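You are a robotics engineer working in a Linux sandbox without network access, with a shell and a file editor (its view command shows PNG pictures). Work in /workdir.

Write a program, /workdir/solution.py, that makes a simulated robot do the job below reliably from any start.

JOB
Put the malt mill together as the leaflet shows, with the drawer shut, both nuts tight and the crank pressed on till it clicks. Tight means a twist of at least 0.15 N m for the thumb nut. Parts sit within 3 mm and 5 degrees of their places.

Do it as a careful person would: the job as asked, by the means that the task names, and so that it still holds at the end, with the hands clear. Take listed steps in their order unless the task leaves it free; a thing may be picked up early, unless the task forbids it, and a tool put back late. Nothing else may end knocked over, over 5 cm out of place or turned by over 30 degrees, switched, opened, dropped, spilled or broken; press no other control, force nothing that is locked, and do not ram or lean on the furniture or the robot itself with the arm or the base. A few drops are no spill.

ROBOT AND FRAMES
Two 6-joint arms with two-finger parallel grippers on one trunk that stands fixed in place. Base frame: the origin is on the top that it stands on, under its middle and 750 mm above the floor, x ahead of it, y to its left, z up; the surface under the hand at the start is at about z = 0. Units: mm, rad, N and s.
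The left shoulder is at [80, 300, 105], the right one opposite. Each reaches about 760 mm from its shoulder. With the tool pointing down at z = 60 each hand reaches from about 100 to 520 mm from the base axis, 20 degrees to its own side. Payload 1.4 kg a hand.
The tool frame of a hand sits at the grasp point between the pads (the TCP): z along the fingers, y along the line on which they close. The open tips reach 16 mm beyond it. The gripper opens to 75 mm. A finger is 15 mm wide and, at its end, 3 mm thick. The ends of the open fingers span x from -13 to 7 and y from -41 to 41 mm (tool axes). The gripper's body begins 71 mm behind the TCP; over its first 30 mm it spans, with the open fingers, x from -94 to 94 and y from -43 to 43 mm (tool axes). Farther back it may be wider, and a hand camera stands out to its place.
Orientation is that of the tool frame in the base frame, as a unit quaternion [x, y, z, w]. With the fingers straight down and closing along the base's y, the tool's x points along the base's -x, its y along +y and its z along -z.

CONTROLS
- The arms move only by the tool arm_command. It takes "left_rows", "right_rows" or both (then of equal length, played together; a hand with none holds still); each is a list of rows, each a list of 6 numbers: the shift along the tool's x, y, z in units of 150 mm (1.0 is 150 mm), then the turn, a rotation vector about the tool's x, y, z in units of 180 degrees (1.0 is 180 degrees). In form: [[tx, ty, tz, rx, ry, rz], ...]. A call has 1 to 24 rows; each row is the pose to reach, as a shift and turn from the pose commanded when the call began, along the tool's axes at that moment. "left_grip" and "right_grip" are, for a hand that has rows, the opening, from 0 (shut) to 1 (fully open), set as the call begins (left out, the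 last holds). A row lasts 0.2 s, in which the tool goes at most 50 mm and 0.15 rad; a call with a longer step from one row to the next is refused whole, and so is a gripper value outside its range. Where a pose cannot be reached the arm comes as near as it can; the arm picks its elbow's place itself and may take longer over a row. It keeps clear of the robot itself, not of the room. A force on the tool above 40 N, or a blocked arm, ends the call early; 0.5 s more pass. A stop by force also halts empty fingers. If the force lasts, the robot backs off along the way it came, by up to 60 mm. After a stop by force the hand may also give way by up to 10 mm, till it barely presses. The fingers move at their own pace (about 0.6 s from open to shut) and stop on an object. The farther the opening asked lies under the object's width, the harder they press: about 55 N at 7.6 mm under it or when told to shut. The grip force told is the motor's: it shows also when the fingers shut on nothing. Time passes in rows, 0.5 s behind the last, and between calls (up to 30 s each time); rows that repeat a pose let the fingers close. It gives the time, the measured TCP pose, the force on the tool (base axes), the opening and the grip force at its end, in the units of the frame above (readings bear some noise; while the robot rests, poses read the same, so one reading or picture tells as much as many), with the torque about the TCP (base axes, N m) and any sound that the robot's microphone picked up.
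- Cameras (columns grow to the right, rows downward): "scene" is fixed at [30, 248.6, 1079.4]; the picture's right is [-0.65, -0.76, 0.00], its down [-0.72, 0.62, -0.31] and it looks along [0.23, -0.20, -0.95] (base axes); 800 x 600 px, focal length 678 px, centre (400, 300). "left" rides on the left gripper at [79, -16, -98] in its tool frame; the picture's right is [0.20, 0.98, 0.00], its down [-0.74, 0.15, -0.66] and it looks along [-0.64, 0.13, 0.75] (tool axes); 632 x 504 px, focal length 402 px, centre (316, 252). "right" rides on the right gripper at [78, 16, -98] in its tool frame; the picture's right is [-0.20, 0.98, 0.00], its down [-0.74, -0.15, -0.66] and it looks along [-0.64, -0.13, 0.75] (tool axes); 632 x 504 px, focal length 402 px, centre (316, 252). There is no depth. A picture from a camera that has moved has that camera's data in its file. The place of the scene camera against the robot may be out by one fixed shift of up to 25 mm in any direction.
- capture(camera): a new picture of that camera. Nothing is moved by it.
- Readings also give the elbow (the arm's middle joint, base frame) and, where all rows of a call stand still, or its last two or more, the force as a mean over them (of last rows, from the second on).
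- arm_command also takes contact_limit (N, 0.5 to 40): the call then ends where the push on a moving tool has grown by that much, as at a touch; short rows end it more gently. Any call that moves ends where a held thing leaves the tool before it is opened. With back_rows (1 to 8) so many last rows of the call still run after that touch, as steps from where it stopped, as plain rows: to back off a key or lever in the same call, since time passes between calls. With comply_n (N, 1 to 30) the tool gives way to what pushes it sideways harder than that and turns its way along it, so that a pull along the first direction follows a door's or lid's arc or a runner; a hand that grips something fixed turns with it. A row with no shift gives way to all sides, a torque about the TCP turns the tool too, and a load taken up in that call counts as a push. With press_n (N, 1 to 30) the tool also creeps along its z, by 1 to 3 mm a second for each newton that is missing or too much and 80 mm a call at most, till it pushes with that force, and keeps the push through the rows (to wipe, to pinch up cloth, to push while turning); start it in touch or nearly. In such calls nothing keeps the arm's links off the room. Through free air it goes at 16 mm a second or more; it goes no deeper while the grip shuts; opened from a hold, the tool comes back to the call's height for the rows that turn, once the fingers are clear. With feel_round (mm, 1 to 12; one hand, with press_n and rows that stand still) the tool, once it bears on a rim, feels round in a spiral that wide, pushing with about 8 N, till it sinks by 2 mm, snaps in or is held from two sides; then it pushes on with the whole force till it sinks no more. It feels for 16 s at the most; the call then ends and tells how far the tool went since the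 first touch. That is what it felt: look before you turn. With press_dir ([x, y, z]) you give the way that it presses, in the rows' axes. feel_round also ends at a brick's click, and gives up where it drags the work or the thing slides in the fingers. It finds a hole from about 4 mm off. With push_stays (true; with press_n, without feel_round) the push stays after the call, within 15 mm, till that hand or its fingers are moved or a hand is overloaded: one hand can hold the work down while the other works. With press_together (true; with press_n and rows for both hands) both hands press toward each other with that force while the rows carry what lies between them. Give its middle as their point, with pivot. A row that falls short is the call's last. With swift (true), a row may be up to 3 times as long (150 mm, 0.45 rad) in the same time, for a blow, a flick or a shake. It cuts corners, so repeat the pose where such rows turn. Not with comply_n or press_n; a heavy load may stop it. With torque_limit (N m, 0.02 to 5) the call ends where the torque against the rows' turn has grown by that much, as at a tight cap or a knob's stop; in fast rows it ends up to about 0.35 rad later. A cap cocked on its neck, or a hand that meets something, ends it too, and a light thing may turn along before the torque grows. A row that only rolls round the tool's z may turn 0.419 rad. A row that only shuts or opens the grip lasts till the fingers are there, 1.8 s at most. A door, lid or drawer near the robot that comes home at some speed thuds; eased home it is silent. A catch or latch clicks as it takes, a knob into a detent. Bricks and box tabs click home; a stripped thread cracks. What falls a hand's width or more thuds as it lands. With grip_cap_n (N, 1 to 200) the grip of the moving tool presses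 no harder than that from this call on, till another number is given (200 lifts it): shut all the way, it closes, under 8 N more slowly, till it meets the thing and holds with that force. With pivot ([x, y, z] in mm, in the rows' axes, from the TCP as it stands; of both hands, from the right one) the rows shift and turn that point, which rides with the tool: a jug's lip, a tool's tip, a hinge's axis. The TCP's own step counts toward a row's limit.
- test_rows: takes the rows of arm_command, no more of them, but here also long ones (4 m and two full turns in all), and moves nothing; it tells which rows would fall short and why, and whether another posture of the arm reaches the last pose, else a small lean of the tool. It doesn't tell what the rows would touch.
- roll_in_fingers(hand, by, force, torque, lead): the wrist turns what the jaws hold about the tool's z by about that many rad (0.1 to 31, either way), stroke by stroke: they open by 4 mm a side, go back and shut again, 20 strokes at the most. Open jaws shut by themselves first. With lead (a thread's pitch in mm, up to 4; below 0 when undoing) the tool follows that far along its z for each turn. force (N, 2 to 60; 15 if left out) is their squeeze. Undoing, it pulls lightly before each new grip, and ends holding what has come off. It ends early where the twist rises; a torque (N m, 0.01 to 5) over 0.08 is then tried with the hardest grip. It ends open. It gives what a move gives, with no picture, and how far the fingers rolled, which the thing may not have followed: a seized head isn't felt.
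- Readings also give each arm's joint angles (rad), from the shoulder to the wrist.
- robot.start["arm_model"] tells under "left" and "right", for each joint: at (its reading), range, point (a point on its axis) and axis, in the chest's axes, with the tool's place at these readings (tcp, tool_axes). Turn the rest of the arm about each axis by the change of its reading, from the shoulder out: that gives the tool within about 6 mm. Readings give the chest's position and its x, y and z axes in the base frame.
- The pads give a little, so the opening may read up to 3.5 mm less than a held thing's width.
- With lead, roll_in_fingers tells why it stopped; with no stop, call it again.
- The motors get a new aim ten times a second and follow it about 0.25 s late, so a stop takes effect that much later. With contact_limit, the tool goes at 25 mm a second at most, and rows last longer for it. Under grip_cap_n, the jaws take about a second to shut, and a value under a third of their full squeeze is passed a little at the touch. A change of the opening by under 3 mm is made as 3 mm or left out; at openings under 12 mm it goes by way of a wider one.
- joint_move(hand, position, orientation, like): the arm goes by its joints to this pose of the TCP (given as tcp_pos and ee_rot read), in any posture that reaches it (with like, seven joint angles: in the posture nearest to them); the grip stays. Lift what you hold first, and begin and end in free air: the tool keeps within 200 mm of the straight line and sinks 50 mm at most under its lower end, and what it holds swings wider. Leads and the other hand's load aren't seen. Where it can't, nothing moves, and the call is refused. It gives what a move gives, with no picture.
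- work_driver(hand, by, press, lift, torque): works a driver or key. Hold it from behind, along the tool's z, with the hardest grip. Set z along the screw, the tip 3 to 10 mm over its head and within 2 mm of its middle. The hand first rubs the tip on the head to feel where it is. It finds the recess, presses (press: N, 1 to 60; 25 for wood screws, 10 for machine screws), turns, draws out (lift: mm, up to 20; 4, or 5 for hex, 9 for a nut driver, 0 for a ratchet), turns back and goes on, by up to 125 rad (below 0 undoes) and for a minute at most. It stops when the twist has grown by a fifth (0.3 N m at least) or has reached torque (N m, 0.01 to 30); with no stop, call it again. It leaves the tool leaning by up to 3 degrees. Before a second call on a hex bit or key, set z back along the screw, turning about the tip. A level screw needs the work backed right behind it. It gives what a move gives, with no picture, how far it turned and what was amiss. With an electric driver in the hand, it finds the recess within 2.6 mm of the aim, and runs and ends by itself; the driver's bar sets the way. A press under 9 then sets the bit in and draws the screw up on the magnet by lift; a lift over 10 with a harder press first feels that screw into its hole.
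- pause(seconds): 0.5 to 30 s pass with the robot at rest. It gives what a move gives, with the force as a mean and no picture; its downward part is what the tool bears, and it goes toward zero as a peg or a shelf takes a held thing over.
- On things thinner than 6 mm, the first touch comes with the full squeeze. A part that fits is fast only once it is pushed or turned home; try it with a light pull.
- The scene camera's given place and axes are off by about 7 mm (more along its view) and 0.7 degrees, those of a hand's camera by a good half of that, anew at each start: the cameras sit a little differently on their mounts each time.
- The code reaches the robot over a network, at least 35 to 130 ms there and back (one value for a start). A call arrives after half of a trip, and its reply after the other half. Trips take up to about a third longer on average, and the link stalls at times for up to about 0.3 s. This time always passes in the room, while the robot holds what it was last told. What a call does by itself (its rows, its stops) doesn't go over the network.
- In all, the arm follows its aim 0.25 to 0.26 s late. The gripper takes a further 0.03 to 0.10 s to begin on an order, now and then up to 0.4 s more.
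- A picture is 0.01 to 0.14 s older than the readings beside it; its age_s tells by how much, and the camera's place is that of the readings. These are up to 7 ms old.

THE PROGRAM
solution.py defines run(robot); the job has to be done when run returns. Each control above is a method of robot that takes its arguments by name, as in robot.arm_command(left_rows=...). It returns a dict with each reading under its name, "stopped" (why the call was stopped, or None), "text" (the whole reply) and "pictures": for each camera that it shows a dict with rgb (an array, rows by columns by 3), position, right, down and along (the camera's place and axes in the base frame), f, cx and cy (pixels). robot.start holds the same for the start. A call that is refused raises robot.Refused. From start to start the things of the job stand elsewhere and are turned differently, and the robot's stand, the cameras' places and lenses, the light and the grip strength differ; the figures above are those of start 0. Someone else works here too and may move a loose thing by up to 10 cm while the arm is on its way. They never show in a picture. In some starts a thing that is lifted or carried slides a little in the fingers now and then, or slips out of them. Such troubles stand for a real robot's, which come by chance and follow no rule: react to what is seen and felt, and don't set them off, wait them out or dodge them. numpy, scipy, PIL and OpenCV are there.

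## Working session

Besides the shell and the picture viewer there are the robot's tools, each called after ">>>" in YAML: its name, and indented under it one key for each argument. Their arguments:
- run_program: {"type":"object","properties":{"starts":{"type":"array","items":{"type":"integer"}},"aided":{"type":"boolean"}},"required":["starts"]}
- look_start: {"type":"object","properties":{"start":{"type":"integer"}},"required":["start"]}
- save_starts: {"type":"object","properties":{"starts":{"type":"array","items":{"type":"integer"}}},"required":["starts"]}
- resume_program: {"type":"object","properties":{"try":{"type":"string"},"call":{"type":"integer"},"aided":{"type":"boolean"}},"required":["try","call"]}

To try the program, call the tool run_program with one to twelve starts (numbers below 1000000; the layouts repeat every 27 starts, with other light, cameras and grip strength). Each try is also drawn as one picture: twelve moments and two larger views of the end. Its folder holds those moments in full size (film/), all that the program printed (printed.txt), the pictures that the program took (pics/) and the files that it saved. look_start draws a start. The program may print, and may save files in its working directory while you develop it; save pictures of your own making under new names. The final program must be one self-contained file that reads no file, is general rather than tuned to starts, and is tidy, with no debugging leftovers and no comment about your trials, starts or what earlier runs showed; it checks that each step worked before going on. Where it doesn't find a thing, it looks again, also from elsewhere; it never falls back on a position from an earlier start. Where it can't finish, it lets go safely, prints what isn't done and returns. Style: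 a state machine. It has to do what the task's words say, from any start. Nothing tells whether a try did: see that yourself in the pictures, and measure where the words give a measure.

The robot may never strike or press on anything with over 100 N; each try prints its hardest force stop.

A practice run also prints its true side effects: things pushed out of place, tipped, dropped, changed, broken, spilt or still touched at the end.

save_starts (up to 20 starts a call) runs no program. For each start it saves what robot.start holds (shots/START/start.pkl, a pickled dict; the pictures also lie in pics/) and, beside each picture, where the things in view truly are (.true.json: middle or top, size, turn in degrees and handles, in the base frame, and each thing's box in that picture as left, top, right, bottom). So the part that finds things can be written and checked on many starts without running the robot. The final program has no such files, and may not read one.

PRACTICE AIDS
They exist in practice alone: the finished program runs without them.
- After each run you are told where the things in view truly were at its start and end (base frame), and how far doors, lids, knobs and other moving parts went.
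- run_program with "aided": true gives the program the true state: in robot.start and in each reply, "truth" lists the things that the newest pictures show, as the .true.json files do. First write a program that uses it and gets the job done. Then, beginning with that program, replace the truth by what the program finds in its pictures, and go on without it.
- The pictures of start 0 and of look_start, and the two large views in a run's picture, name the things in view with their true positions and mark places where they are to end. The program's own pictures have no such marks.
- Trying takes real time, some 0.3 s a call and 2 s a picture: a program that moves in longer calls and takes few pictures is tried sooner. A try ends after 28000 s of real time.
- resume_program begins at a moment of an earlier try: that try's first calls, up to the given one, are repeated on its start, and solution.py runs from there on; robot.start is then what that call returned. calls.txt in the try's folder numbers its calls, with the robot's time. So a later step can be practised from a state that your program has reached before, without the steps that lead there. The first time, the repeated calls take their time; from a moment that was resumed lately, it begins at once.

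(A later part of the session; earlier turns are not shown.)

```bash
cd /workdir; cat src/50_motion.py
```

```text
# --------------------------------------------------------------------------------------- motion

FAR = 40          # clearances beyond this are not worked out
FREE = 10         # the least clearance in free air
ROOMY = 32        # the clearance kept where it can be had, as the soft joints stray from their way
BODY_SPARE = 16   # the robot keeps its hands, as it reads them, this far from its body
JOINT_SPARE = 0.03
JOINT_STEPS = np.array([45, 45, 35, 25, 20, 12])      # a way is checked so many times for each rad of a joint


class Hand:
    """One arm with its gripper and camera."""

    def __init__(self, world, name):
        self.world, self.name, self.side = world, name, SIDES[name]
        self.model = ArmModel(world.belief, self.side, np.zeros(6))
        self.take_readings(world.robot.start)
        self.told_mount = inv(self.told_pose) @ told_camera(world.robot.start["pictures"][name])
        self.camera = Thing(world.belief, name + " camera", None, self.model, self.told_mount, spread((2.7, 2.7, 5), 0.3 * DEG))
        self.lens = Lens(world.robot.start["pictures"][name])
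        self.load, self.pinch, self.aim, self.spring, self.stopped = None, None, self.q, np.zeros(6), None

    @property
    def pose(self):
        return self.model.pose

    @property
    def other(self):
        return next(hand for hand in self.world.hands if hand is not self)

    @property
    def lag(self):
        """How far the TCP trails its aim."""
        return (links(self.side, self.q + self.spring)[-1] - links(self.side, self.q)[-1])[:3, 3]

    def take_readings(self, reply):
        self.told_pose = links(self.side, np.delete(reply[self.name + "_joint angles"], 2))[-1]
        self.told_pose[:3, 3] = reply[self.name + "_tcp_pos"]
        self.q = joints_for(self.side, self.told_pose)
        self.model.set_joints(self.q)
        self.opening = reply[self.name + "_gripper_width"]
        self.force = np.array(reply.get(self.name + "_mean force", reply[self.name + "_contact_force"]))
        self.torque = np.array(reply[self.name + "_ft_torque"])

    # ---- what is in the way

    def balls(self, q, opening=None):
        """Centres and radii of balls that cover the arm."""
        chain = self.model.links(q)
        hand = roomy_balls(self.side, self.opening if opening is None else opening)
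        arm = np.stack([apply(chain[link], np.array(point)) for link, point, _ in ARM_BALLS], -2)
        radii = np.r_[hand[:, 3], [radius + 5 for _, _, radius in ARM_BALLS]]
        return np.concatenate([apply(chain[-1], hand[:, :3]), arm], -2), radii

    def gaps(self, q, opening=None, ignore=()):
        """For each of the postures q, the arm's least gaps to the things, to unexplored space and to the robot."""
        centres, radii = self.balls(q, opening)
        outer, upper = slice(0, -len(ARM_BALLS)), slice(-len(ARM_BALLS), 5 - len(ARM_BALLS))
        big = radii > 8
        as_read = apply(pose(1000 * Z) @ links(self.side, q)[-1] @ inv(self.model.tool(q)), centres[:, outer])
        robot = np.minimum(least_gap(as_read, radii[outer] + BODY_SPARE, [(FIXTURES, pose(1000 * Z))]),
                           ball_gap(centres[:, outer][:, big[outer]], radii[outer][big[outer]], centres[:, upper], radii[upper]))
        if self.other not in ignore:
            theirs, their_radii = self.other.balls(self.other.q[None])
            mine, those = big | (np.arange(len(radii)) % 7 == 0), (their_radii > 8) | (np.arange(len(their_radii)) % 7 == 0)
            robot = np.minimum(robot, ball_gap(centres[:, mine], radii[mine], theirs[:, those], their_radii[those]) - 25)
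        things = least_gap(centres, radii, self.world.obstacles([*ignore, self.load]))
        return np.stack([things, least_gap(centres, radii, self.world.unknown), robot], -1)

    def clearance(self, q, opening=None, ignore=()):
        return self.gaps(q, opening, ignore)[:, ::2].min(1)

    def room(self, q):
        """The gaps in free air: these count the load too, and keep the wrist in front of the shoulder."""
        gaps, chain = self.gaps(q), links(self.side, q)
        gaps[:, 2] = np.minimum(gaps[:, 2], (inv(chain[0]) @ chain[4])[:, 0, 3] - 30)
        if self.load:
            points = apply(self.model.tool(q) @ self.load.local, self.load.shape.skin)
            theirs, radii = self.other.balls(self.other.q[None])
            solids = self.world.obstacles([self.load]) + [(FIXTURES, np.eye(4))]
            gaps[:, 0] = np.minimum(gaps[:, 0], least_gap(points, np.zeros(points.shape[1]), solids))
            gaps[:, 2] = np.minimum(gaps[:, 2], ball_gap(points[:, ::9], 0, theirs[:, radii > 8], radii[radii > 8]))
        return gaps

    def shifted(self, q, shift):
        """A posture near q that has the TCP about that far off."""
        nudges = np.eye(6)[:3] * 0.01
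        slope = (links(self.side, q + nudges)[-1] - links(self.side, q)[-1])[:, :3, 3]
        return q + np.linalg.solve(slope @ slope.T + 0.1 * np.eye(3), slope @ shift) @ nudges

    def route(self, goal):
        """Postures that lead to `goal` through free air, by a short way that keeps well clear of things and the load low."""
        ends = np.array([self.q, goal])
        least, rise = np.array([FREE, FREE, 3]), np.array([30, 40, 10])      # from a tight end, the gaps must grow by `rise` a rad
        end_room = np.minimum(self.room(ends) - 2.5, least)

        def tolls(q):
            room = self.room(q)
            need = np.minimum(least, (end_room + rise * norm(q[:, None] - ends)[..., None]).min(1))
            tight = np.maximum(ROOMY - (room + (0, 0, 14)).min(1), 0) / (ROOMY - FREE)
            height = apply(self.model.tool(q) @ self.load.local, self.load.shape.corners)[..., 2].min(1) if self.load else 0
            return np.where((room >= need).all(1), (1 + height / 100) ** 2 * (1 + 10 * tight ** 2), np.inf)

        def effort(a, b, most=np.inf):
            """What the straight way from a to b costs; inf if it is barred or costs more than `most`."""
            steps, total = np.linspace(a, b, int(np.abs(b - a) @ JOINT_STEPS) + 2), 0
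            batches = min(3, len(steps) // 15 + 1)
            for k in range(batches):
                total += tolls(steps[k::batches]).sum() * stride(a, b) / len(steps)
                if total >= most * min(1, 1.3 * (k + 1) / batches):
                    return np.inf
            return total

        if effort(*ends, stride(*ends) + 8) < np.inf:
            return [goal]
        nodes = self.low_way(goal, tolls, effort) or self.any_way(goal, lambda a, b: effort(a, b) < np.inf)
        spent, way = np.cumsum([0, *(effort(a, b) for a, b in itertools.pairwise(nodes))]), [0]
        while way[-1] < len(nodes) - 1:
            k = way[-1]
            way.append(next((j for j in range(len(nodes) - 1, k + 1, -1) if effort(nodes[k], nodes[j], spent[j] - spent[k] + 3) < np.inf), k + 1))
        return [nodes[k] for k in way[1:]]

    def low_way(self, goal, tolls, effort):
        """The cheapest way through a lattice of postures above and beside the straight way, if there is one."""
        cells = np.array(list(itertools.product(range(8), range(9), (0, -1, 1, -2, 2))))
        straight = np.linspace(self.q, goal, 8)
        outs = unit((links(self.side, straight)[-1][:, :3, 3] - LINK_ENDS[0] * (1, self.side, 1)) * (1, 1, 0))
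        axes = np.array([[self.shifted(q, 25 * Z) - q, self.shifted(q, 45 * out) - q] for q, out in zip(straight, outs)])
        q = straight[cells[:, 0]] + (cells[:, 1:, None] * axes[cells[:, 0]]).sum(1)
        inner = cells[:, 1:].any(1)
        q[inner] = np.clip(q[inner], JOINT_LOW + JOINT_SPARE, JOINT_HIGH - JOINT_SPARE)
        toll = tolls(q)
        costs = (stride(q[:, None], q) + 0.01) * np.add.outer(toll, toll) / 2
        costs[(np.abs(cells[:, None] - cells).max(2) != 1) | np.isinf(costs)] = 0
        tried, best = functools.cache(lambda a, b: effort(q[a], q[b]) + 0.01), (np.inf, None)
        for _ in range(40):
            hopes, before = dijkstra(costs, indices=0, return_predecessors=True)
            path = [len(cells) * 7 // 8]
            if best[0] <= 1.1 * hopes[path[0]]:
                break
            while path[0]:
                path.insert(0, before[path[0]])
            efforts = np.array([tried(*edge) for edge in itertools.pairwise(path)])
            costs[path[:-1], path[1:]] = np.where(np.isinf(efforts), 0, efforts)
            best = min(best, (efforts.sum(), list(q[path])), key=lambda option: option[0])
        return best[1]

    def any_way(self, goal, free):
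        """A way found by growing two random trees towards each other."""
        start = self.q
        trees = [[(start, None)], [(goal, None)]]
        for k in range(500):
            tree, other = trees[k % 2], trees[1 - k % 2]
            if k % 8 < 2:
                near = tree[-1]
                aim = self.shifted(near[0], 30 * Z)
            else:
                aim = start + (goal - start) * RANDOM.uniform() + (0, -0.25, -0.1, -0.1, 0, 0) + RANDOM.normal(size=6) * (0.15 + k / 500)
                near = min(tree, key=lambda node: norm(node[0] - aim))
                aim = near[0] + (aim - near[0]) * min(1, RANDOM.uniform(0.1, 0.8) / norm(aim - near[0]))
            aim = np.clip(aim, JOINT_LOW + JOINT_SPARE, JOINT_HIGH - JOINT_SPARE)
            if not free(near[0], aim):
                continue
            tree.append((aim, near))
            meet = min(other, key=lambda node: norm(node[0] - aim))
            if free(aim, meet[0]):
                halves = [[], []]
                for half, node in zip(halves, (tree[-1], meet) if k % 2 == 0 else (meet, tree[-1])):
                    while node:
                        half.append(node[0])
                        node = node[1]
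                return halves[0][::-1] + halves[1]
        raise NoWay(f"the {self.name} arm finds no free way")

    # ---- moving

    def play(self, postures, springs=None, opening=None, **options):
        """Sends the postures as rows.  Returns whether they ran without a stop.

        The soft joints trail `self.aim`: by some sag, and by `self.spring`, which has built up since it was last
        set to nought.  Each posture is aimed beyond by as much, or else by the sag and its own one of the `springs`.
        """
        aims, sag = postures + (self.spring if springs is None else springs), self.aim - self.q - self.spring
        for part in np.split(aims, range(24, len(aims), 24)):
            rows = log(inv(links(self.side, self.aim)[-1]) @ links(self.side, part + sag)[-1])
            options[self.name + "_rows"] = (rows / np.repeat([150, PI], 3)).tolist()
            if opening is not None:
                options[self.name + "_grip"] = float(np.clip(opening / FULL_OPENING, 0, 1))
            try:
                reply = self.world.robot.arm_command(**options)
            except self.world.robot.Refused as refusal:
                raise Setback(f"a move was refused: {refusal}")
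            for hand in self.world.hands:
                hand.take_readings(reply)
            self.aim, self.spring, self.stopped = part[-1] + sag, part[-1] - self.q, reply["stopped"]
            halted = [hand for hand in self.world.hands if self.stopped or f"{hand.name} hand out of reach" in reply["text"]]
            for hand in halted:      # the robot has taken its aim back to where the arm is
                hand.aim, hand.spring = hand.q, np.zeros(6)
            self.world.hear(reply)
            if self in halted:
                break
        return not self.stopped

    def follow(self, postures, pace=1.0, **options):
        """Moves through the postures, easing in and out; at pace 1 the tool goes 35 mm a row."""
        dense = np.vstack([np.linspace(a, b, int(norm(b - a) * 100) + 2) for a, b in itertools.pairwise([self.q, *postures])])
        tools = links(self.side, dense)[-1]
        far, turn = gap(tools[:-1], tools[1:])
        gone = np.r_[0, np.cumsum(np.maximum(far / 35, turn / 0.11) / pace)]
        rows = int(gone[-1] * 1.15 + 1.7)
        shares = np.arange(1, rows + 1) / rows
        marks = gone[-1] * (shares - 0.14 * np.sin(2 * PI * shares) / (2 * PI))
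        return self.play(np.stack([np.interp(marks, gone, column) for column in dense.T], -1), **options)

    def exert(self, tools, force, torque=np.zeros(3)):
        """Moves through the true poses `tools`, after changing the push that it feels to this force and torque."""
        q, now = self.model.solve(tools), self.q
        if joint_room(q).min() < -0.03:
            raise Setback(f"the {self.name} arm cannot reach along its line")
        self.spring = sprung(self.side, now, -self.force, -self.torque)
        springs = sprung(self.side, q, force, torque)
        extra = int(np.abs(springs[0] - self.spring).max() / 0.03)
        return self.play(np.vstack([np.tile(now, (extra, 1)), q]), np.vstack([np.linspace(self.spring, springs[0], extra + 1)[1:], springs]))

    def bear(self, force, point):
        """Adds this force, as if applied at the point, to its push."""
        q, more = self.q, sprung(self.side, self.q, force, np.cross(point - self.pose[:3, 3], force) / 1000)
        return self.play(np.tile(q, (3, 1)), self.spring + np.outer([0.5, 1, 1], more))

    def relax(self, share=1.0):
        """Takes back this share of the push that it has built up."""
        springs = np.linspace(self.spring, (1 - share) * self.spring, int(np.abs(self.spring).max() / 0.03) + 2)[1:]
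        self.play(np.tile(self.q, (len(springs), 1)), springs)

    def travel(self, goal):
        """Goes through free air to the posture `goal`."""
        if joint_room(goal) < -0.01:
            raise Setback(f"the {self.name} arm cannot reach where it is to go")
        for attempt in range(3):
            for posture in self.route(goal):      # one by one, or the lagging arm would cut the corners
                self.spring = np.zeros(6)
                if not self.load and np.abs(self.aim - self.q).max() > 2.5 * DEG:      # more than an empty arm sags
                    self.aim = self.q
                done = self.follow([posture], 0.75 if self.load else 1.0)
                if TRACE: dev_travel(self, posture)
                if not done:
                    break
            if done and np.abs(self.q - goal).max() < (5 if attempt else 3) * DEG:
                return
            if not done and "left the tool" not in self.stopped:
                break
        raise Setback(f"the {self.name} arm was held up on its way")

    def line(self, target, speed=15, **options):
        """Takes the tool straight to the true pose `target`, at `speed` mm a row."""
        far, turn = gap(self.pose, target)
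        postures = self.model.solve(between(self.pose, target, np.linspace(0, 1, int(far / 5 + turn / 0.03) + 2)[1:]))
        if joint_room(postures).min() < -0.01:
            raise Setback(f"the {self.name} arm cannot reach along its line")
        return self.follow(postures, speed / 35, **options)

    def withdraw(self, tool, distance):
        """Draws the fingers straight back from the pose `tool`; what the arm cannot do of that, it goes up instead."""
        postures = self.model.solve(tool @ back(np.linspace(0, distance, 9)[1:]))
        postures = [self.q, *postures[np.cumprod(joint_room(postures) > -0.01) > 0]]
        self.follow([*postures, self.shifted(postures[-1], distance * (9 - len(postures)) / 8 * Z)], 0.25)

    def settle(self, target, within=0.4, tries=4):
        """Corrects for the joints' lag till the tool rests at `target`."""
        for _ in range(tries):
            far, turn = gap(self.pose, target)
            if far + 40 * turn < within or not self.line(target):
                break

    def grip(self, opening, force=200):
        for _ in range(3):
            if abs(opening - self.opening) < 1.5 or self.play(np.tile(self.q, (2, 1)), opening=opening, grip_cap_n=force):
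                break

    def ready(self, opening):
        """Sets the empty fingers' opening, first drawing them back from anything that they would meet."""
        for _ in range(4):
            gaps = [self.gaps(self.q[None], width)[0, 0] for width in np.linspace(self.opening, opening, 6)]
            if min(gaps) > min(4, gaps[0] - 0.5):
                break
            self.withdraw(self.pose, 15)
        self.grip(opening)

    # ---- looking

    def snap(self):
        picture = self.world.robot.capture(camera=self.name)["pictures"][self.name]
        self.q = joints_for(self.side, told_camera(picture) @ inv(self.told_mount))
        self.model.set_joints(self.q)
        return View(self, picture["rgb"], self.q, self.opening)

    def viewpoints(self, targets, distances, flattest, count):
        """Up to `count` free postures from which the camera looks at one of the targets."""
        n = 25 * count
        down = np.arccos(RANDOM.uniform(np.cos(flattest), 1, n))
        sight = apply(about(Z, RANDOM.uniform(0, 2 * PI, n)) @ about(Y, down), -Z)
        across = unit(np.cross(sight, RANDOM.normal(size=(n, 3))))
        eye = RANDOM.choice(targets, n) - sight * RANDOM.uniform(*distances, (n, 1))
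        cameras = from_axes(across, np.cross(sight, across), sight, eye) @ about(X, RANDOM.uniform(-20, -8, n) * DEG)
        q = self.model.solve(cameras @ inv(self.camera.local))
        q = q[(joint_room(q) > 0.1) & (np.abs(q[:, 4] - PI / 2) < 1.2)][:count]
        return q[(self.room(q) > np.array([12, 8, 8]) + FREE).all(1)] if len(q) else q

    def shows(self, q, points, solids):
        """For each posture and point, whether the camera would see the point."""
        cameras = self.model.tool(q) @ self.camera.local
        free = self.lens.free_of([(gripper(round(self.opening)), inv(self.camera.local))])
        shown = self.lens.read(free, self.lens.pixels(apply(inv(cameras), points)))
        for row, eye in zip(shown, cameras[:, :3, 3]):
            for shape, T in solids:
                near = np.nonzero(row & (norm(np.cross(unit(points - eye), apply(T, shape.middle) - eye)) < shape.radius))[0]
                if len(near):
                    row[near] = ~shape.hides(apply(inv(T), eye), apply(inv(T), points[near]))
        return shown


def stride(a, b):
    """How far apart two postures are."""
    return norm((b - a) * JOINT_STEPS)


def least_gap(centres, radii, solids):
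    """For each row of balls, the least gap to the table and to the solids, given as (shape, pose)."""
    room = np.minimum((centres[..., 2] - radii).min(-1), FAR)
    low, high = centres.min(1) - radii.max(), centres.max(1) + radii.max()
    for shape, T in solids:
        corners = apply(T, shape.corners)
        rows = np.nonzero(((low < corners.max(0) + FAR) & (high > corners.min(0) - FAR)).all(1))[0]
        local = apply(inv(T), centres[rows])
        beyond = np.maximum(shape.low - local, local - shape.high).max(-1) - radii
        row, ball = np.nonzero(beyond < room[rows, None])
        if len(row):
            np.minimum.at(room, rows[row], shape.heights(local[row, ball]).min(1) - radii[ball])
    return room


def ball_gap(centres, radii, others, other_radii):
    square = (centres ** 2).sum(-1)[..., None] + (others ** 2).sum(-1)[:, None] - 2 * centres @ np.swapaxes(others, 1, 2)
    return (np.sqrt(np.maximum(square, 0)) - np.reshape(radii, (-1, 1)) - other_radii).min((1, 2))
```

```bash
cd /workdir; cat src/60_world.py
```

```text
# ---------------------------------------------------------------------------------------- world

UNEXPLORED = Shape([box((100, 700), (-650, 650), (0, 70), PAPER), box((160, 700), (-220, 220), (0, 160), PAPER),
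                    box((250, 700), (-420, 420), (0, 160), PAPER)], step=100)
BACKGROUND = Shape([hull([(x, y, z) for x, z in ((470, 0), (600, 270), (800, 270), (800, 0)) for y in (-400, 400)], PAPER)], step=100)
TABLE_SPOTS = np.array([(x, y, 20) for x in range(140, 541, 40) for y in range(-600, 601, 40)], float)
TABLE_LOW, TABLE_HIGH = (100, -600), (560, 600)
FLATNESS = np.diag([0, 0, 1 / 0.3, 1 / (0.05 * DEG), 1 / (0.05 * DEG), 0]) ** 2
GOOD_FIT, SURE_FIT = 0.3, 0.45
TRACE = None
SURPRISE = 40     # a match farther than this from the belief (chi squared) is taken for a false one
NUDGED, SLID, SLIPPED = spread(4, 5 * DEG), spread((4, 4, 0), (0, 0, 4 * DEG)), spread((3, 0.3, 3), np.array([2, 5, 2]) * DEG)
CREPT = spread((0.3, 4, 0.3), 0.3 * DEG)      # the shut drawer may creep out
PARKED = np.array([-0.25, -0.45, 1.45, 1.25, PI / 2, 0])
MODEL_DOUBT, VIEW_PLAY = spread(0.25, 0.15 * DEG), spread(1.2, 0.3 * DEG)
SIZE_DOUBT = 0.2  # how far a model's size may be off, which shows as an error in depth


class World:
    """The robot and all it knows of the things on the table."""

    def __init__(self, robot):
        self.robot, self.belief = robot, Belief()
        self.hands = [Hand(self, name) for name in SIDES]
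        self.things = []
        self.frame, self.leaflet = self.add("frame", FRAME), self.add("leaflet", LEAFLET)
        self.drawer, self.lid, self.hopper = self.add("drawer", DRAWER), self.add("lid", LID), self.add("hopper", HOPPER)
        self.boards = [self.add("roller board", ROLLER_BOARD), self.add("hopper board", HOPPER_BOARD)]
        self.rollers = [self.add("drive roller", DRIVE_ROLLER), self.add("short roller", SHORT_ROLLER)]
        self.crank = self.add("crank", CRANK)
        self.caps = [self.add(f"cap {k}", CAP) for k in (1, 2)]
        self.nuts = [self.add(f"nut {k}", NUT) for k in (1, 2)]
        self.standing, self.scenery, self.fitted = [self.frame, *self.boards], [self.leaflet, *self.boards], []
        self.explored, self.sounds, self.mirages = False, "", []
        self.unknown = [(BACKGROUND, np.eye(4))]      # the leaflet stands there, and is hard to place

    def add(self, name, shape):
        self.things.append(Thing(self.belief, name, shape))
        return self.things[-1]

    def hear(self, reply):
        self.sounds += str(reply.get("heard", ""))
        for hand in self.hands:
            thing = hand.load
            if thing and hand.opening < 0.4 * hand.pinch.width:
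                hand.load, hand.model.burden = None, 0
                thing.lose()
                raise Slip(f"the {thing.name} slipped out of the fingers")

    def solids(self, but=None):
        return [(thing.shape, thing.pose) for thing in self.things if thing.known and thing is not but]

    @property
    def mill(self):
        """The frame and all that has been put on it."""
        return [thing for thing in self.things if thing.rides_on(self.frame)]

    def obstacles(self, ignore=()):
        return [(thing.shape, thing.pose) for thing in self.things if thing.known and thing not in ignore]

    @contextlib.contextmanager
    def wary(self, space):
        """For a while, keeps the arms out of a space where things may be that have not been seen."""
        self.unknown.append((space, np.eye(4)))
        try:
            yield
        finally:
            self.unknown.pop()

    def match(self, views, shape, guess, J, solids):
        """Fits a shape near the guess, whose doubt is that of J @ the belief's errors."""
        cov = shape.moves @ (self.belief.cov(J) + MODEL_DOUBT) @ shape.moves
        to_middle = adjoint(pose(-apply(guess, shape.middle)) @ guess)
        loose = to_middle @ cov @ to_middle.T
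        slack = np.sqrt(np.diag(loose) @ np.repeat([1, shape.radius ** 2 / 3], 3))
        starts = [guess]
        if slack > 2.5:
            starts += [*search(shape, guess[None], loose, views, 0.4 * slack, keep=1 + int(slack > 10)),
                       *guess @ exp(RANDOM.multivariate_normal(np.zeros(6), cov, 3 * int(slack > 5)))]
        depth = np.r_[apply(inv(guess), views[0].camera[:3, 3]) - shape.middle, 0, 0, 0] * SIZE_DOUBT / shape.radius
        fit = max((Fit(shape, start, guess, cov, views, solids, MODEL_DOUBT + np.outer(depth, depth)) for start in starts),
                  key=lambda fit: fit.quality)
        fit.slack, fit.off = slack, log(inv(guess) @ fit.pose)
        if fit.amount:
            off = log(inv(guess) @ fit.pose)
            if off @ np.linalg.solve(cov + np.linalg.inv(fit.information + np.linalg.inv(spread(100, 1))), off) > SURPRISE:
                fit.quality = 0
        return fit

    def take_in(self, fit, guess, J):
        self.belief.learn(J, fit.information, fit.pull + fit.information @ log(inv(guess) @ fit.pose))

    def measure(self, view, thing, least, shift=0):
        """Matches the thing to the view, where it is believed to be or else within `shift` (a covariance) of that.

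        A good match goes into the belief.  If it took the shift, the arms' calibration may be to blame as well.
        """
        view.hand.model.set_joints(view.q)
        view.place()
        J = thing.seen_from(view.hand.camera)[1]
        solids = self.solids(but=thing) + view.intruders
        fit = self.match([view], thing.shape, thing.pose, J, solids)
        if np.any(shift) and fit.quality < SURE_FIT:
            before = self.belief.P.copy()
            thing.doubt(shift)
            for hand in self.hands:
                hand.model.doubt()
            wider = self.match([view], thing.shape, thing.pose, J, solids)
            if wider.quality > max(fit.quality + 0.1, least) and wider.amount > 8 + 0.55 * thing.shape.radius:
                fit = wider
            else:
                self.belief.P = before
        fit.good = fit.amount > 12 and fit.quality > least * np.clip(0.4 + 4.7 / fit.amount ** 0.5, 0.7, 1)
        thing.denied = fit.amount > 30 and fit.quality < 0.1
        if fit.good:
            self.take_in(fit, thing.pose, J)
            view.place()
        if TRACE: TRACE(view, thing, fit)
        return fit

    def look(self, hand, *things, afar=False):
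        """Takes a picture and measures the things in it, which may have been nudged; returns those that were made out."""
        view = hand.snap()
        view.intruders = [(gripper(round(hand.other.opening)), hand.other.pose)]
        return [thing for thing in things
                if self.measure(view, thing, *((SURE_FIT, 9 * self.nudge(thing)) if afar else (GOOD_FIT, self.nudge(thing)))).good]

    def nudge(self, thing):
        """How the thing may have moved unnoticed, as a covariance."""
        if isinstance(thing.parent, ArmModel):
            return adjoint(inv(thing.local)) @ SLIPPED @ adjoint(inv(thing.local)).T
        if thing is self.drawer and thing in self.fitted:
            return CREPT
        return SLID if thing in self.standing else 0 * NUDGED if thing in self.fitted else NUDGED

    def candidates(self, thing, views, low, high, loose=None):
        """The best fits of a thing that lies loose between the table's points `low` and `high`."""
        shape, step, solids = thing.shape, 3 + 0.16 * thing.shape.radius, self.solids(but=thing)
        places = np.array(list(itertools.product(*(np.arange(a, b + step, step) for a, b in zip(low, high)), [0 if thing in self.standing else 7])))
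        places = places[np.abs(places[:, 1]) < TABLE_HIGH[1] + 20 - 0.6 * shape.radius]
        for view in views:      # the boards' holders look like a nut, but bear other parts
            view.overlook([(other, T) for other, T in solids if shape is NUT or other.materials[0] != BOARD])
        seeds = []
        ups = shape.ups if self.explored else shape.ups[:1]
        for up in ups:
            rests = shape.resting(up, 1.3 * step)
            hearts = places + apply(rests[0], shape.pieces[0].mean(0))
            hints = pooled([view.colour_scores(shape.materials[0], hearts, step / 2, shape.radius) for view in views])
            chosen = np.argsort(-hints)[:min(2000, 20000 // len(rests) // len(ups))]
            seeds.append((pose(places[chosen, None]) @ rests).reshape(-1, 4, 4))
        seeds, fits = np.concatenate(seeds), []
        if loose is None:
            lift, tip = (2, 0.01) if thing in self.standing else (8, min(0.2, 14 / shape.radius))
            loose = spread((step, step, lift), (tip, tip, step / shape.radius))

        def try_out(starts):
            fits.extend(rough_fit(shape, T, views, solids) for T in starts if not sunk(shape, T, solids))
            fits.sort(key=lambda fit: -self.credit(thing, fit))

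        def near(poses):
            return norm(apply(seeds, shape.middle)[:, None, :2] - apply(poses, shape.middle)[:, :2]).min(1) < 10 + 0.55 * shape.radius

        if thing.last_pose is not None:
            try_out([thing.last_pose, search(shape, thing.last_pose[None], loose / 4, views, 0.2 * step)[0]])
        if shape.spin is X and self.boards[0].known:
            try_out(search(shape, T[None], loose / 4, views, 0.2 * step)[0] for T in self.boards[0].pose @ CRADLES)
        fresh = np.ones(len(seeds), bool)
        for _ in range(3):
            peaks = search(shape, seeds[fresh], loose, views, 0.55 * step, keep=5)
            try_out(peaks)
            fresh &= ~near(peaks)
            if fresh.sum() < 50 or fits and self.credit(thing, fits[0]) > SURE_FIT:
                break
        if fits and len(ups) > 1 and near(fits[0].pose[None]).any():
            try_out(search(shape, seeds[near(fits[0].pose[None])], loose, views, 0.4 * step, keep=4))
        if fits and shape.spin is None:
            bulk = apply(fits[0].pose, shape.spots.mean(0))
            try_out(search(shape, T[None], loose / 4, views, 0.2 * step)[0] for T in pose(bulk) @ QUARTER_TURNS[1:] @ pose(-bulk) @ fits[0].pose)
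        if self.explored:
            try_out([self.laid_flat(shape, fit.pose) for fit in fits[:3]])
        return fits

    def laid_flat(self, shape, T):
        """T, tipped onto the nearest side that the shape can lie on, and set on the ground."""
        T = levelled(T @ pose(shape.middle), max(shape.ups, key=lambda up: T[2, :3] @ up)) @ pose(-shape.middle)
        corners = apply(T, shape.corners)
        return pose((self.ground(corners) - corners[:, 2]).max() * Z) @ T

    def credit(self, thing, fit):
        """A fit's merit, less if it is sunk in the ground, and for each time that such a thing was looked for there in vain."""
        shape, corners = thing.shape, apply(fit.pose, thing.shape.corners)
        depth = (self.ground(corners) - corners[:, 2]).max() * self.explored
        misses = sum(len(distinct(shape, np.array([T, fit.pose]), 8 + 0.1 * shape.radius, 2)) < 2 for kind, T in self.mirages if kind is shape)
        return fit.merit / (1 + (max(depth, 0) / (6 + shape.radius / 12)) ** 4) * 0.75 ** misses

    def beyond_boards(self, points):
        """How far each point is outside the nearest board's edge."""
        return np.min([(np.abs(apply(inv(board.pose), points))[:, :2] - board.shape.high[:2]).max(1) for board in self.boards if board.known]
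                      + [np.full(len(points), np.inf)], 0)

    def ground(self, points):
        return BOARD_TOP * (self.beyond_boards(points) < 0)

    def miss(self, thing):
        """The thing has not been made out where it was believed to be; unless a look from afar shows it, it is lost."""
        thing.confirmed = not thing.confirmed and self.confirm(thing)
        if not thing.confirmed:
            self.forget(thing)
        raise Setback(f"the {thing.name} is not where it was")

    def forget(self, thing):
        self.mirages.append((thing.shape, thing.pose))
        thing.lose()

    def confirm(self, thing):
        """Looks at a thing from afar, allowing for a small move.  Returns whether it was clearly made out."""
        sights, spot = [], thing.middle
        for hand in 2 * sorted((hand for hand in self.hands if not hand.load), key=lambda hand: -hand.side * spot[1]):
            if not hand.other.load:
                self.park(hand.other)
            if self.observe(hand, [thing], spot, away_from=sights, afar=True):
                return True
            sights.append(unit(spot - hand.camera.pose[:3, 3]))
        return False

    def adopt(self, thing, fit):
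        """Takes the fit as the thing's pose, which is then only as sure as the camera that saw it best."""
        view = fit.views[0]
        view.hand.model.set_joints(view.q)
        thing.put(inv(view.camera) @ fit.pose, spread(1.5, 1.5 / thing.shape.radius), view.hand.camera)
        self.leave(thing)
        view.hand.model.set_joints(view.hand.q)

    def leave(self, thing):
        """From now on the thing stays where it is on the table; if it is one that stands flat, that is a measurement."""
        before = self.belief.P
        for _ in range(3 if thing in self.standing else 0):
            self.belief.P = before.copy()
            flat = levelled(pose((0, 0, -thing.pose[2, 3])) @ thing.pose)
            self.belief.learn(thing.jacobian(), FLATNESS, FLATNESS @ log(inv(thing.pose) @ flat))
        thing.attach(None)

    def find(self, thing, views, low=TABLE_LOW, high=TABLE_HIGH, least=0.35):
        """Searches the views for a thing, between the table's points `low` and `high`.  Returns whether it was found."""
        thing.put(None, 0)
        if thing in self.rollers and not self.rollers[0].known:
            self.find_rollers(views, low, high, 0.75 * least)
        else:
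            self.find_one(thing, views, low, high, least * (0.4 if thing in self.scenery else 1))
        return thing.known

    def find_one(self, thing, views, low, high, least):
        fits = self.candidates(thing, views, low, high)
        if TRACE: dev_found(self, thing, fits)
        if fits and thing.last_pose is None:
            thing.last_pose = fits[0].pose
        if fits and self.credit(thing, fits[0]) > least:
            self.adopt(thing, fits[0])

    def find_rollers(self, views, low, high, least):
        """The short roller's model fits both; the drive roller is the one on which the long end is seen."""
        drive, short = self.rollers
        lost = [roller for roller in self.rollers if not roller.known]
        drive.shape = SHORT_ROLLER
        for roller in lost:
            self.find_one(roller, views, low, high, least)
        bodies, solids = [roller.pose for roller in lost if drive.known and short.known], self.solids()
        drive.shape = DRIVE_ROLLER
        for roller in lost:
            roller.lose()
        ends = [(Fit(LONG_END, T, T, spread(1, 0.3 * DEG), views, solids, VIEW_PLAY).merit, k, T) for k, body in enumerate(bodies) for T in body @ HALF_TURN]
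        merit, k, T = max(ends, key=lambda option: option[0], default=(0, None, None))
        if TRACE: print('   ends', np.round([end[0] for end in ends], 2).tolist())
        if merit > 0.7 * least:
            for roller, body in zip(lost, (T, bodies[k - 1])):
                self.adopt(roller, rough_fit(roller.shape, body, views, self.solids()))

    def share_seen(self, view, thing):
        return view.unhidden(apply(thing.pose, thing.shape.spots[::8]), view.blockers([])).mean()

    def calibrate(self, views, things, rounds):
        """Measures the things in all views, the clearest matches first; each round is (least share in sight, least quality)."""
        done = []
        for share, least in rounds:
            for view, thing in itertools.product(views, things):
                if thing.known and (view, thing) not in done and self.share_seen(view, thing) > share:
                    if self.measure(view, thing, least).good:
                        done.append((view, thing))
        for view in views:
            view.place()
        for hand in self.hands:
            hand.model.set_joints(hand.q)
        return done

    def first_sight(self, views):
        """Finds the frame while the arms are still far from calibrated, in whichever single view shows it best."""
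        middle = TABLE_SPOTS[np.abs(TABLE_SPOTS[:, 1]) < 250] + 80 * Z
        best = sorted(views, key=lambda view: -np.maximum(view.colour_scores(GREEN, middle, 6, FRAME.radius), 0).sum())[:4]
        fits = [fit for view in best for fit in self.candidates(self.frame, [view], (200, -260), (500, 260), spread(20, (0.06, 0.06, 0.15)))]
        fit = max(fits, key=lambda fit: fit.merit * min(fit.amount, 200), default=None)
        if fit and fit.quality > 0.35:
            self.adopt(self.frame, fit)
        return self.frame.known

    def face_frame(self, views):
        """The frame looks much the same from behind; this settles which side is its front."""
        front, back = (rough_fit(FRAME, T, views, self.solids(but=self.frame)) for T in self.frame.pose @ HALF_TURN)
        if back.quality > front.quality:
            self.frame.relabel(HALF_TURN[1])
        return abs(back.quality - front.quality)

    def learn_mount(self, views):
        """The open fingers, the same in all of a camera's pictures, show how it sits."""
        hand = views[0].hand
        J = -adjoint(hand.camera.local) @ np.eye(len(self.belief.P))[hand.camera.at]
        fit = self.match([View(hand, view.rgb, hand.q, None) for view in views], OPEN_FINGERS, hand.pose, J, [])
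        if fit.quality > GOOD_FIT / 2:
            self.take_in(fit, hand.pose, J)
        return fit

    def rise(self, hand):
        """Lifts the fingertips straight up from where they start, leaning the tool only as far as the reach asks."""
        start = hand.pose
        lean = unit(np.cross(start[:3, 3] - LINK_ENDS[0] * (1, hand.side, 1), Z))
        postures = []
        for height in np.linspace(start[2, 3], 230, 8)[1:]:
            tools = pose(np.r_[start[:2, 3], height], np.multiply.outer(np.arange(0, 60) * DEG, lean)) @ pose(-start[:3, 3]) @ start
            q = hand.model.solve(tools)
            postures.append(q[np.argmax(joint_room(q) > 0.08)])
        hand.follow(postures, 0.6)

    def tour(self, hand, spots, count, earlier=(), distances=(250, 480)):
        """Takes `count` pictures that, with the earlier ones, show the spots several times, from near and from above."""
        def worth_of(cameras):
            sight = spots - cameras[..., None, :3, 3]
            return np.clip(-400 * sight[..., 2] / norm(sight) ** 2, 0, 1) ** 2

        wanted, stops = np.ones(len(spots)), []
        for view in earlier:
            wanted *= 1 - 0.7 * worth_of(view.camera) * view.unhidden(spots, view.blockers(self.solids()))
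        q = hand.viewpoints(RANDOM.choice(spots, 200, p=wanted / wanted.sum()), distances, 50 * DEG, 500)
        worth = worth_of(hand.model.tool(q) @ hand.camera.local) * hand.shows(q, spots, self.solids())
        for _ in range(count if len(q) else 0):
            best = np.argmax(worth @ wanted)
            stops.append(q[best])
            wanted *= 1 - 0.7 * worth[best]
            worth *= np.minimum(norm(q - q[best]), 1)[:, None]
        views = []
        while stops:
            with contextlib.suppress(NoWay):
                hand.travel(stops.pop(np.argmin(norm(np.array(stops) - hand.q))))
                views.append(hand.snap())
        return views

    def relocate(self, thing):
        """Searches for a thing round where it was last, then farther and farther off."""
        thing.lose()
        last = pose(300 * X) if thing.last_pose is None else thing.last_pose
        views, height = [], np.ptp(thing.shape.corners[:, 2]) + 45
        for reach, count, least in ((130, 3, 0.35), (260, 4, 0.33), (1200, 8, 0.25)):
            spots = TABLE_SPOTS[norm(TABLE_SPOTS[:, :2] - last[:2, 3]) < reach + thing.shape.radius / 2]
            fresh = []
            for hand in self.hands:
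                own = spots[spots[:, 1] * hand.side > -130]
                if not hand.load and len(own) > 0.5 * len(spots):
                    with self.wary(Shape([box((100, 650), (-650, 650), (0, height), PAPER)], step=100)):
                        self.park(hand.other)
                        hand.ready(FULL_OPENING)
                        fresh += self.tour(hand, own, count, views + fresh, (200 + thing.shape.radius, 330 + thing.shape.radius))
            if self.drawer in self.fitted:
                self.drawer.doubt(CREPT)
            self.calibrate(fresh, self.standing + [self.drawer] * (self.drawer in self.fitted), [(0.2, 0.35)])
            views += fresh
            if fresh and self.find(thing, views, spots[:, :2].min(0) - 20, spots[:, :2].max(0) + 20, least):
                if thing is self.frame and last[:3, 0] @ thing.pose[:3, 0] < 0:      # it looks much the same from behind
                    thing.relabel(HALF_TURN[1])
                return
        raise Setback(f"the {thing.name} is not found")

    def observe(self, hand, things, spot, avoid=(), away_from=(), afar=False):
        """Brings the free hand's camera to where it sees the spot best, across the given lines of sight, and measures the things.

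        `avoid` are postures that the other arm is about to take.  From `afar` it takes in a whole thing, and allows for more of a move.
        """
        hand.ready(FULL_OPENING)
        q = hand.viewpoints([spot], np.array([150, 430]) + afar * things[0].shape.radius, (50 if afar else 70) * DEG, 800)
        avoid = np.array([hand.other.q, *avoid])
        if not len(q):
            return []
        theirs, radii = hand.other.balls(avoid)
        theirs, radii = theirs[:, radii > 8].reshape(1, -1, 3), np.tile(radii[radii > 8], len(avoid))
        mine, my_radii = hand.balls(q)
        q = q[ball_gap(mine[:, ::3], my_radii[::3], theirs, radii) > 50]
        if not len(q):
            return []
        solids = self.solids() + [(gripper(round(hand.other.opening)), hand.other.pose)]
        sight = spot - (hand.model.tool(q) @ hand.camera.local)[:, :3, 3]
        worth = np.min([norm(np.cross(unit(sight), line)) for line in away_from] + [np.ones(len(q))], 0) / norm(sight)
        for thing in things:
            points = apply(thing.pose, thing.shape.spots + 1.5 * thing.shape.spot_faces)
            nearest = np.argsort(norm(points - spot))
            worth *= np.sqrt(hand.shows(q, points[nearest[:120:4]], solids).mean(1) * hand.shows(q, points[nearest[::16]], solids).mean(1))
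        worth *= np.exp(-0.1 * norm(q - hand.q))
        for best in np.argsort(-worth)[:3]:
            with contextlib.suppress(NoWay):
                hand.travel(q[best])
                return self.look(hand, *things, afar=afar)
        return []

    def park(self, hand):
        if norm(hand.q - PARKED) > 0.1:
            hand.travel(PARKED)


def sunk(shape, T, solids):
    """Whether a shape at T would be deep in the table or in one of the solids."""
    points = apply(T, shape.spots[::4] - shape.spot_faces[::4])
    inside = np.any([other.heights(apply(inv(at), points)).min(1) < 0 for other, at in solids], 0)
    return np.mean(inside | (points[:, 2] < -4)) > 0.35


def rough_fit(shape, T, views, solids):
    return Fit(shape, T, T, spread(3, 3 / shape.radius), views, solids, VIEW_PLAY)
```

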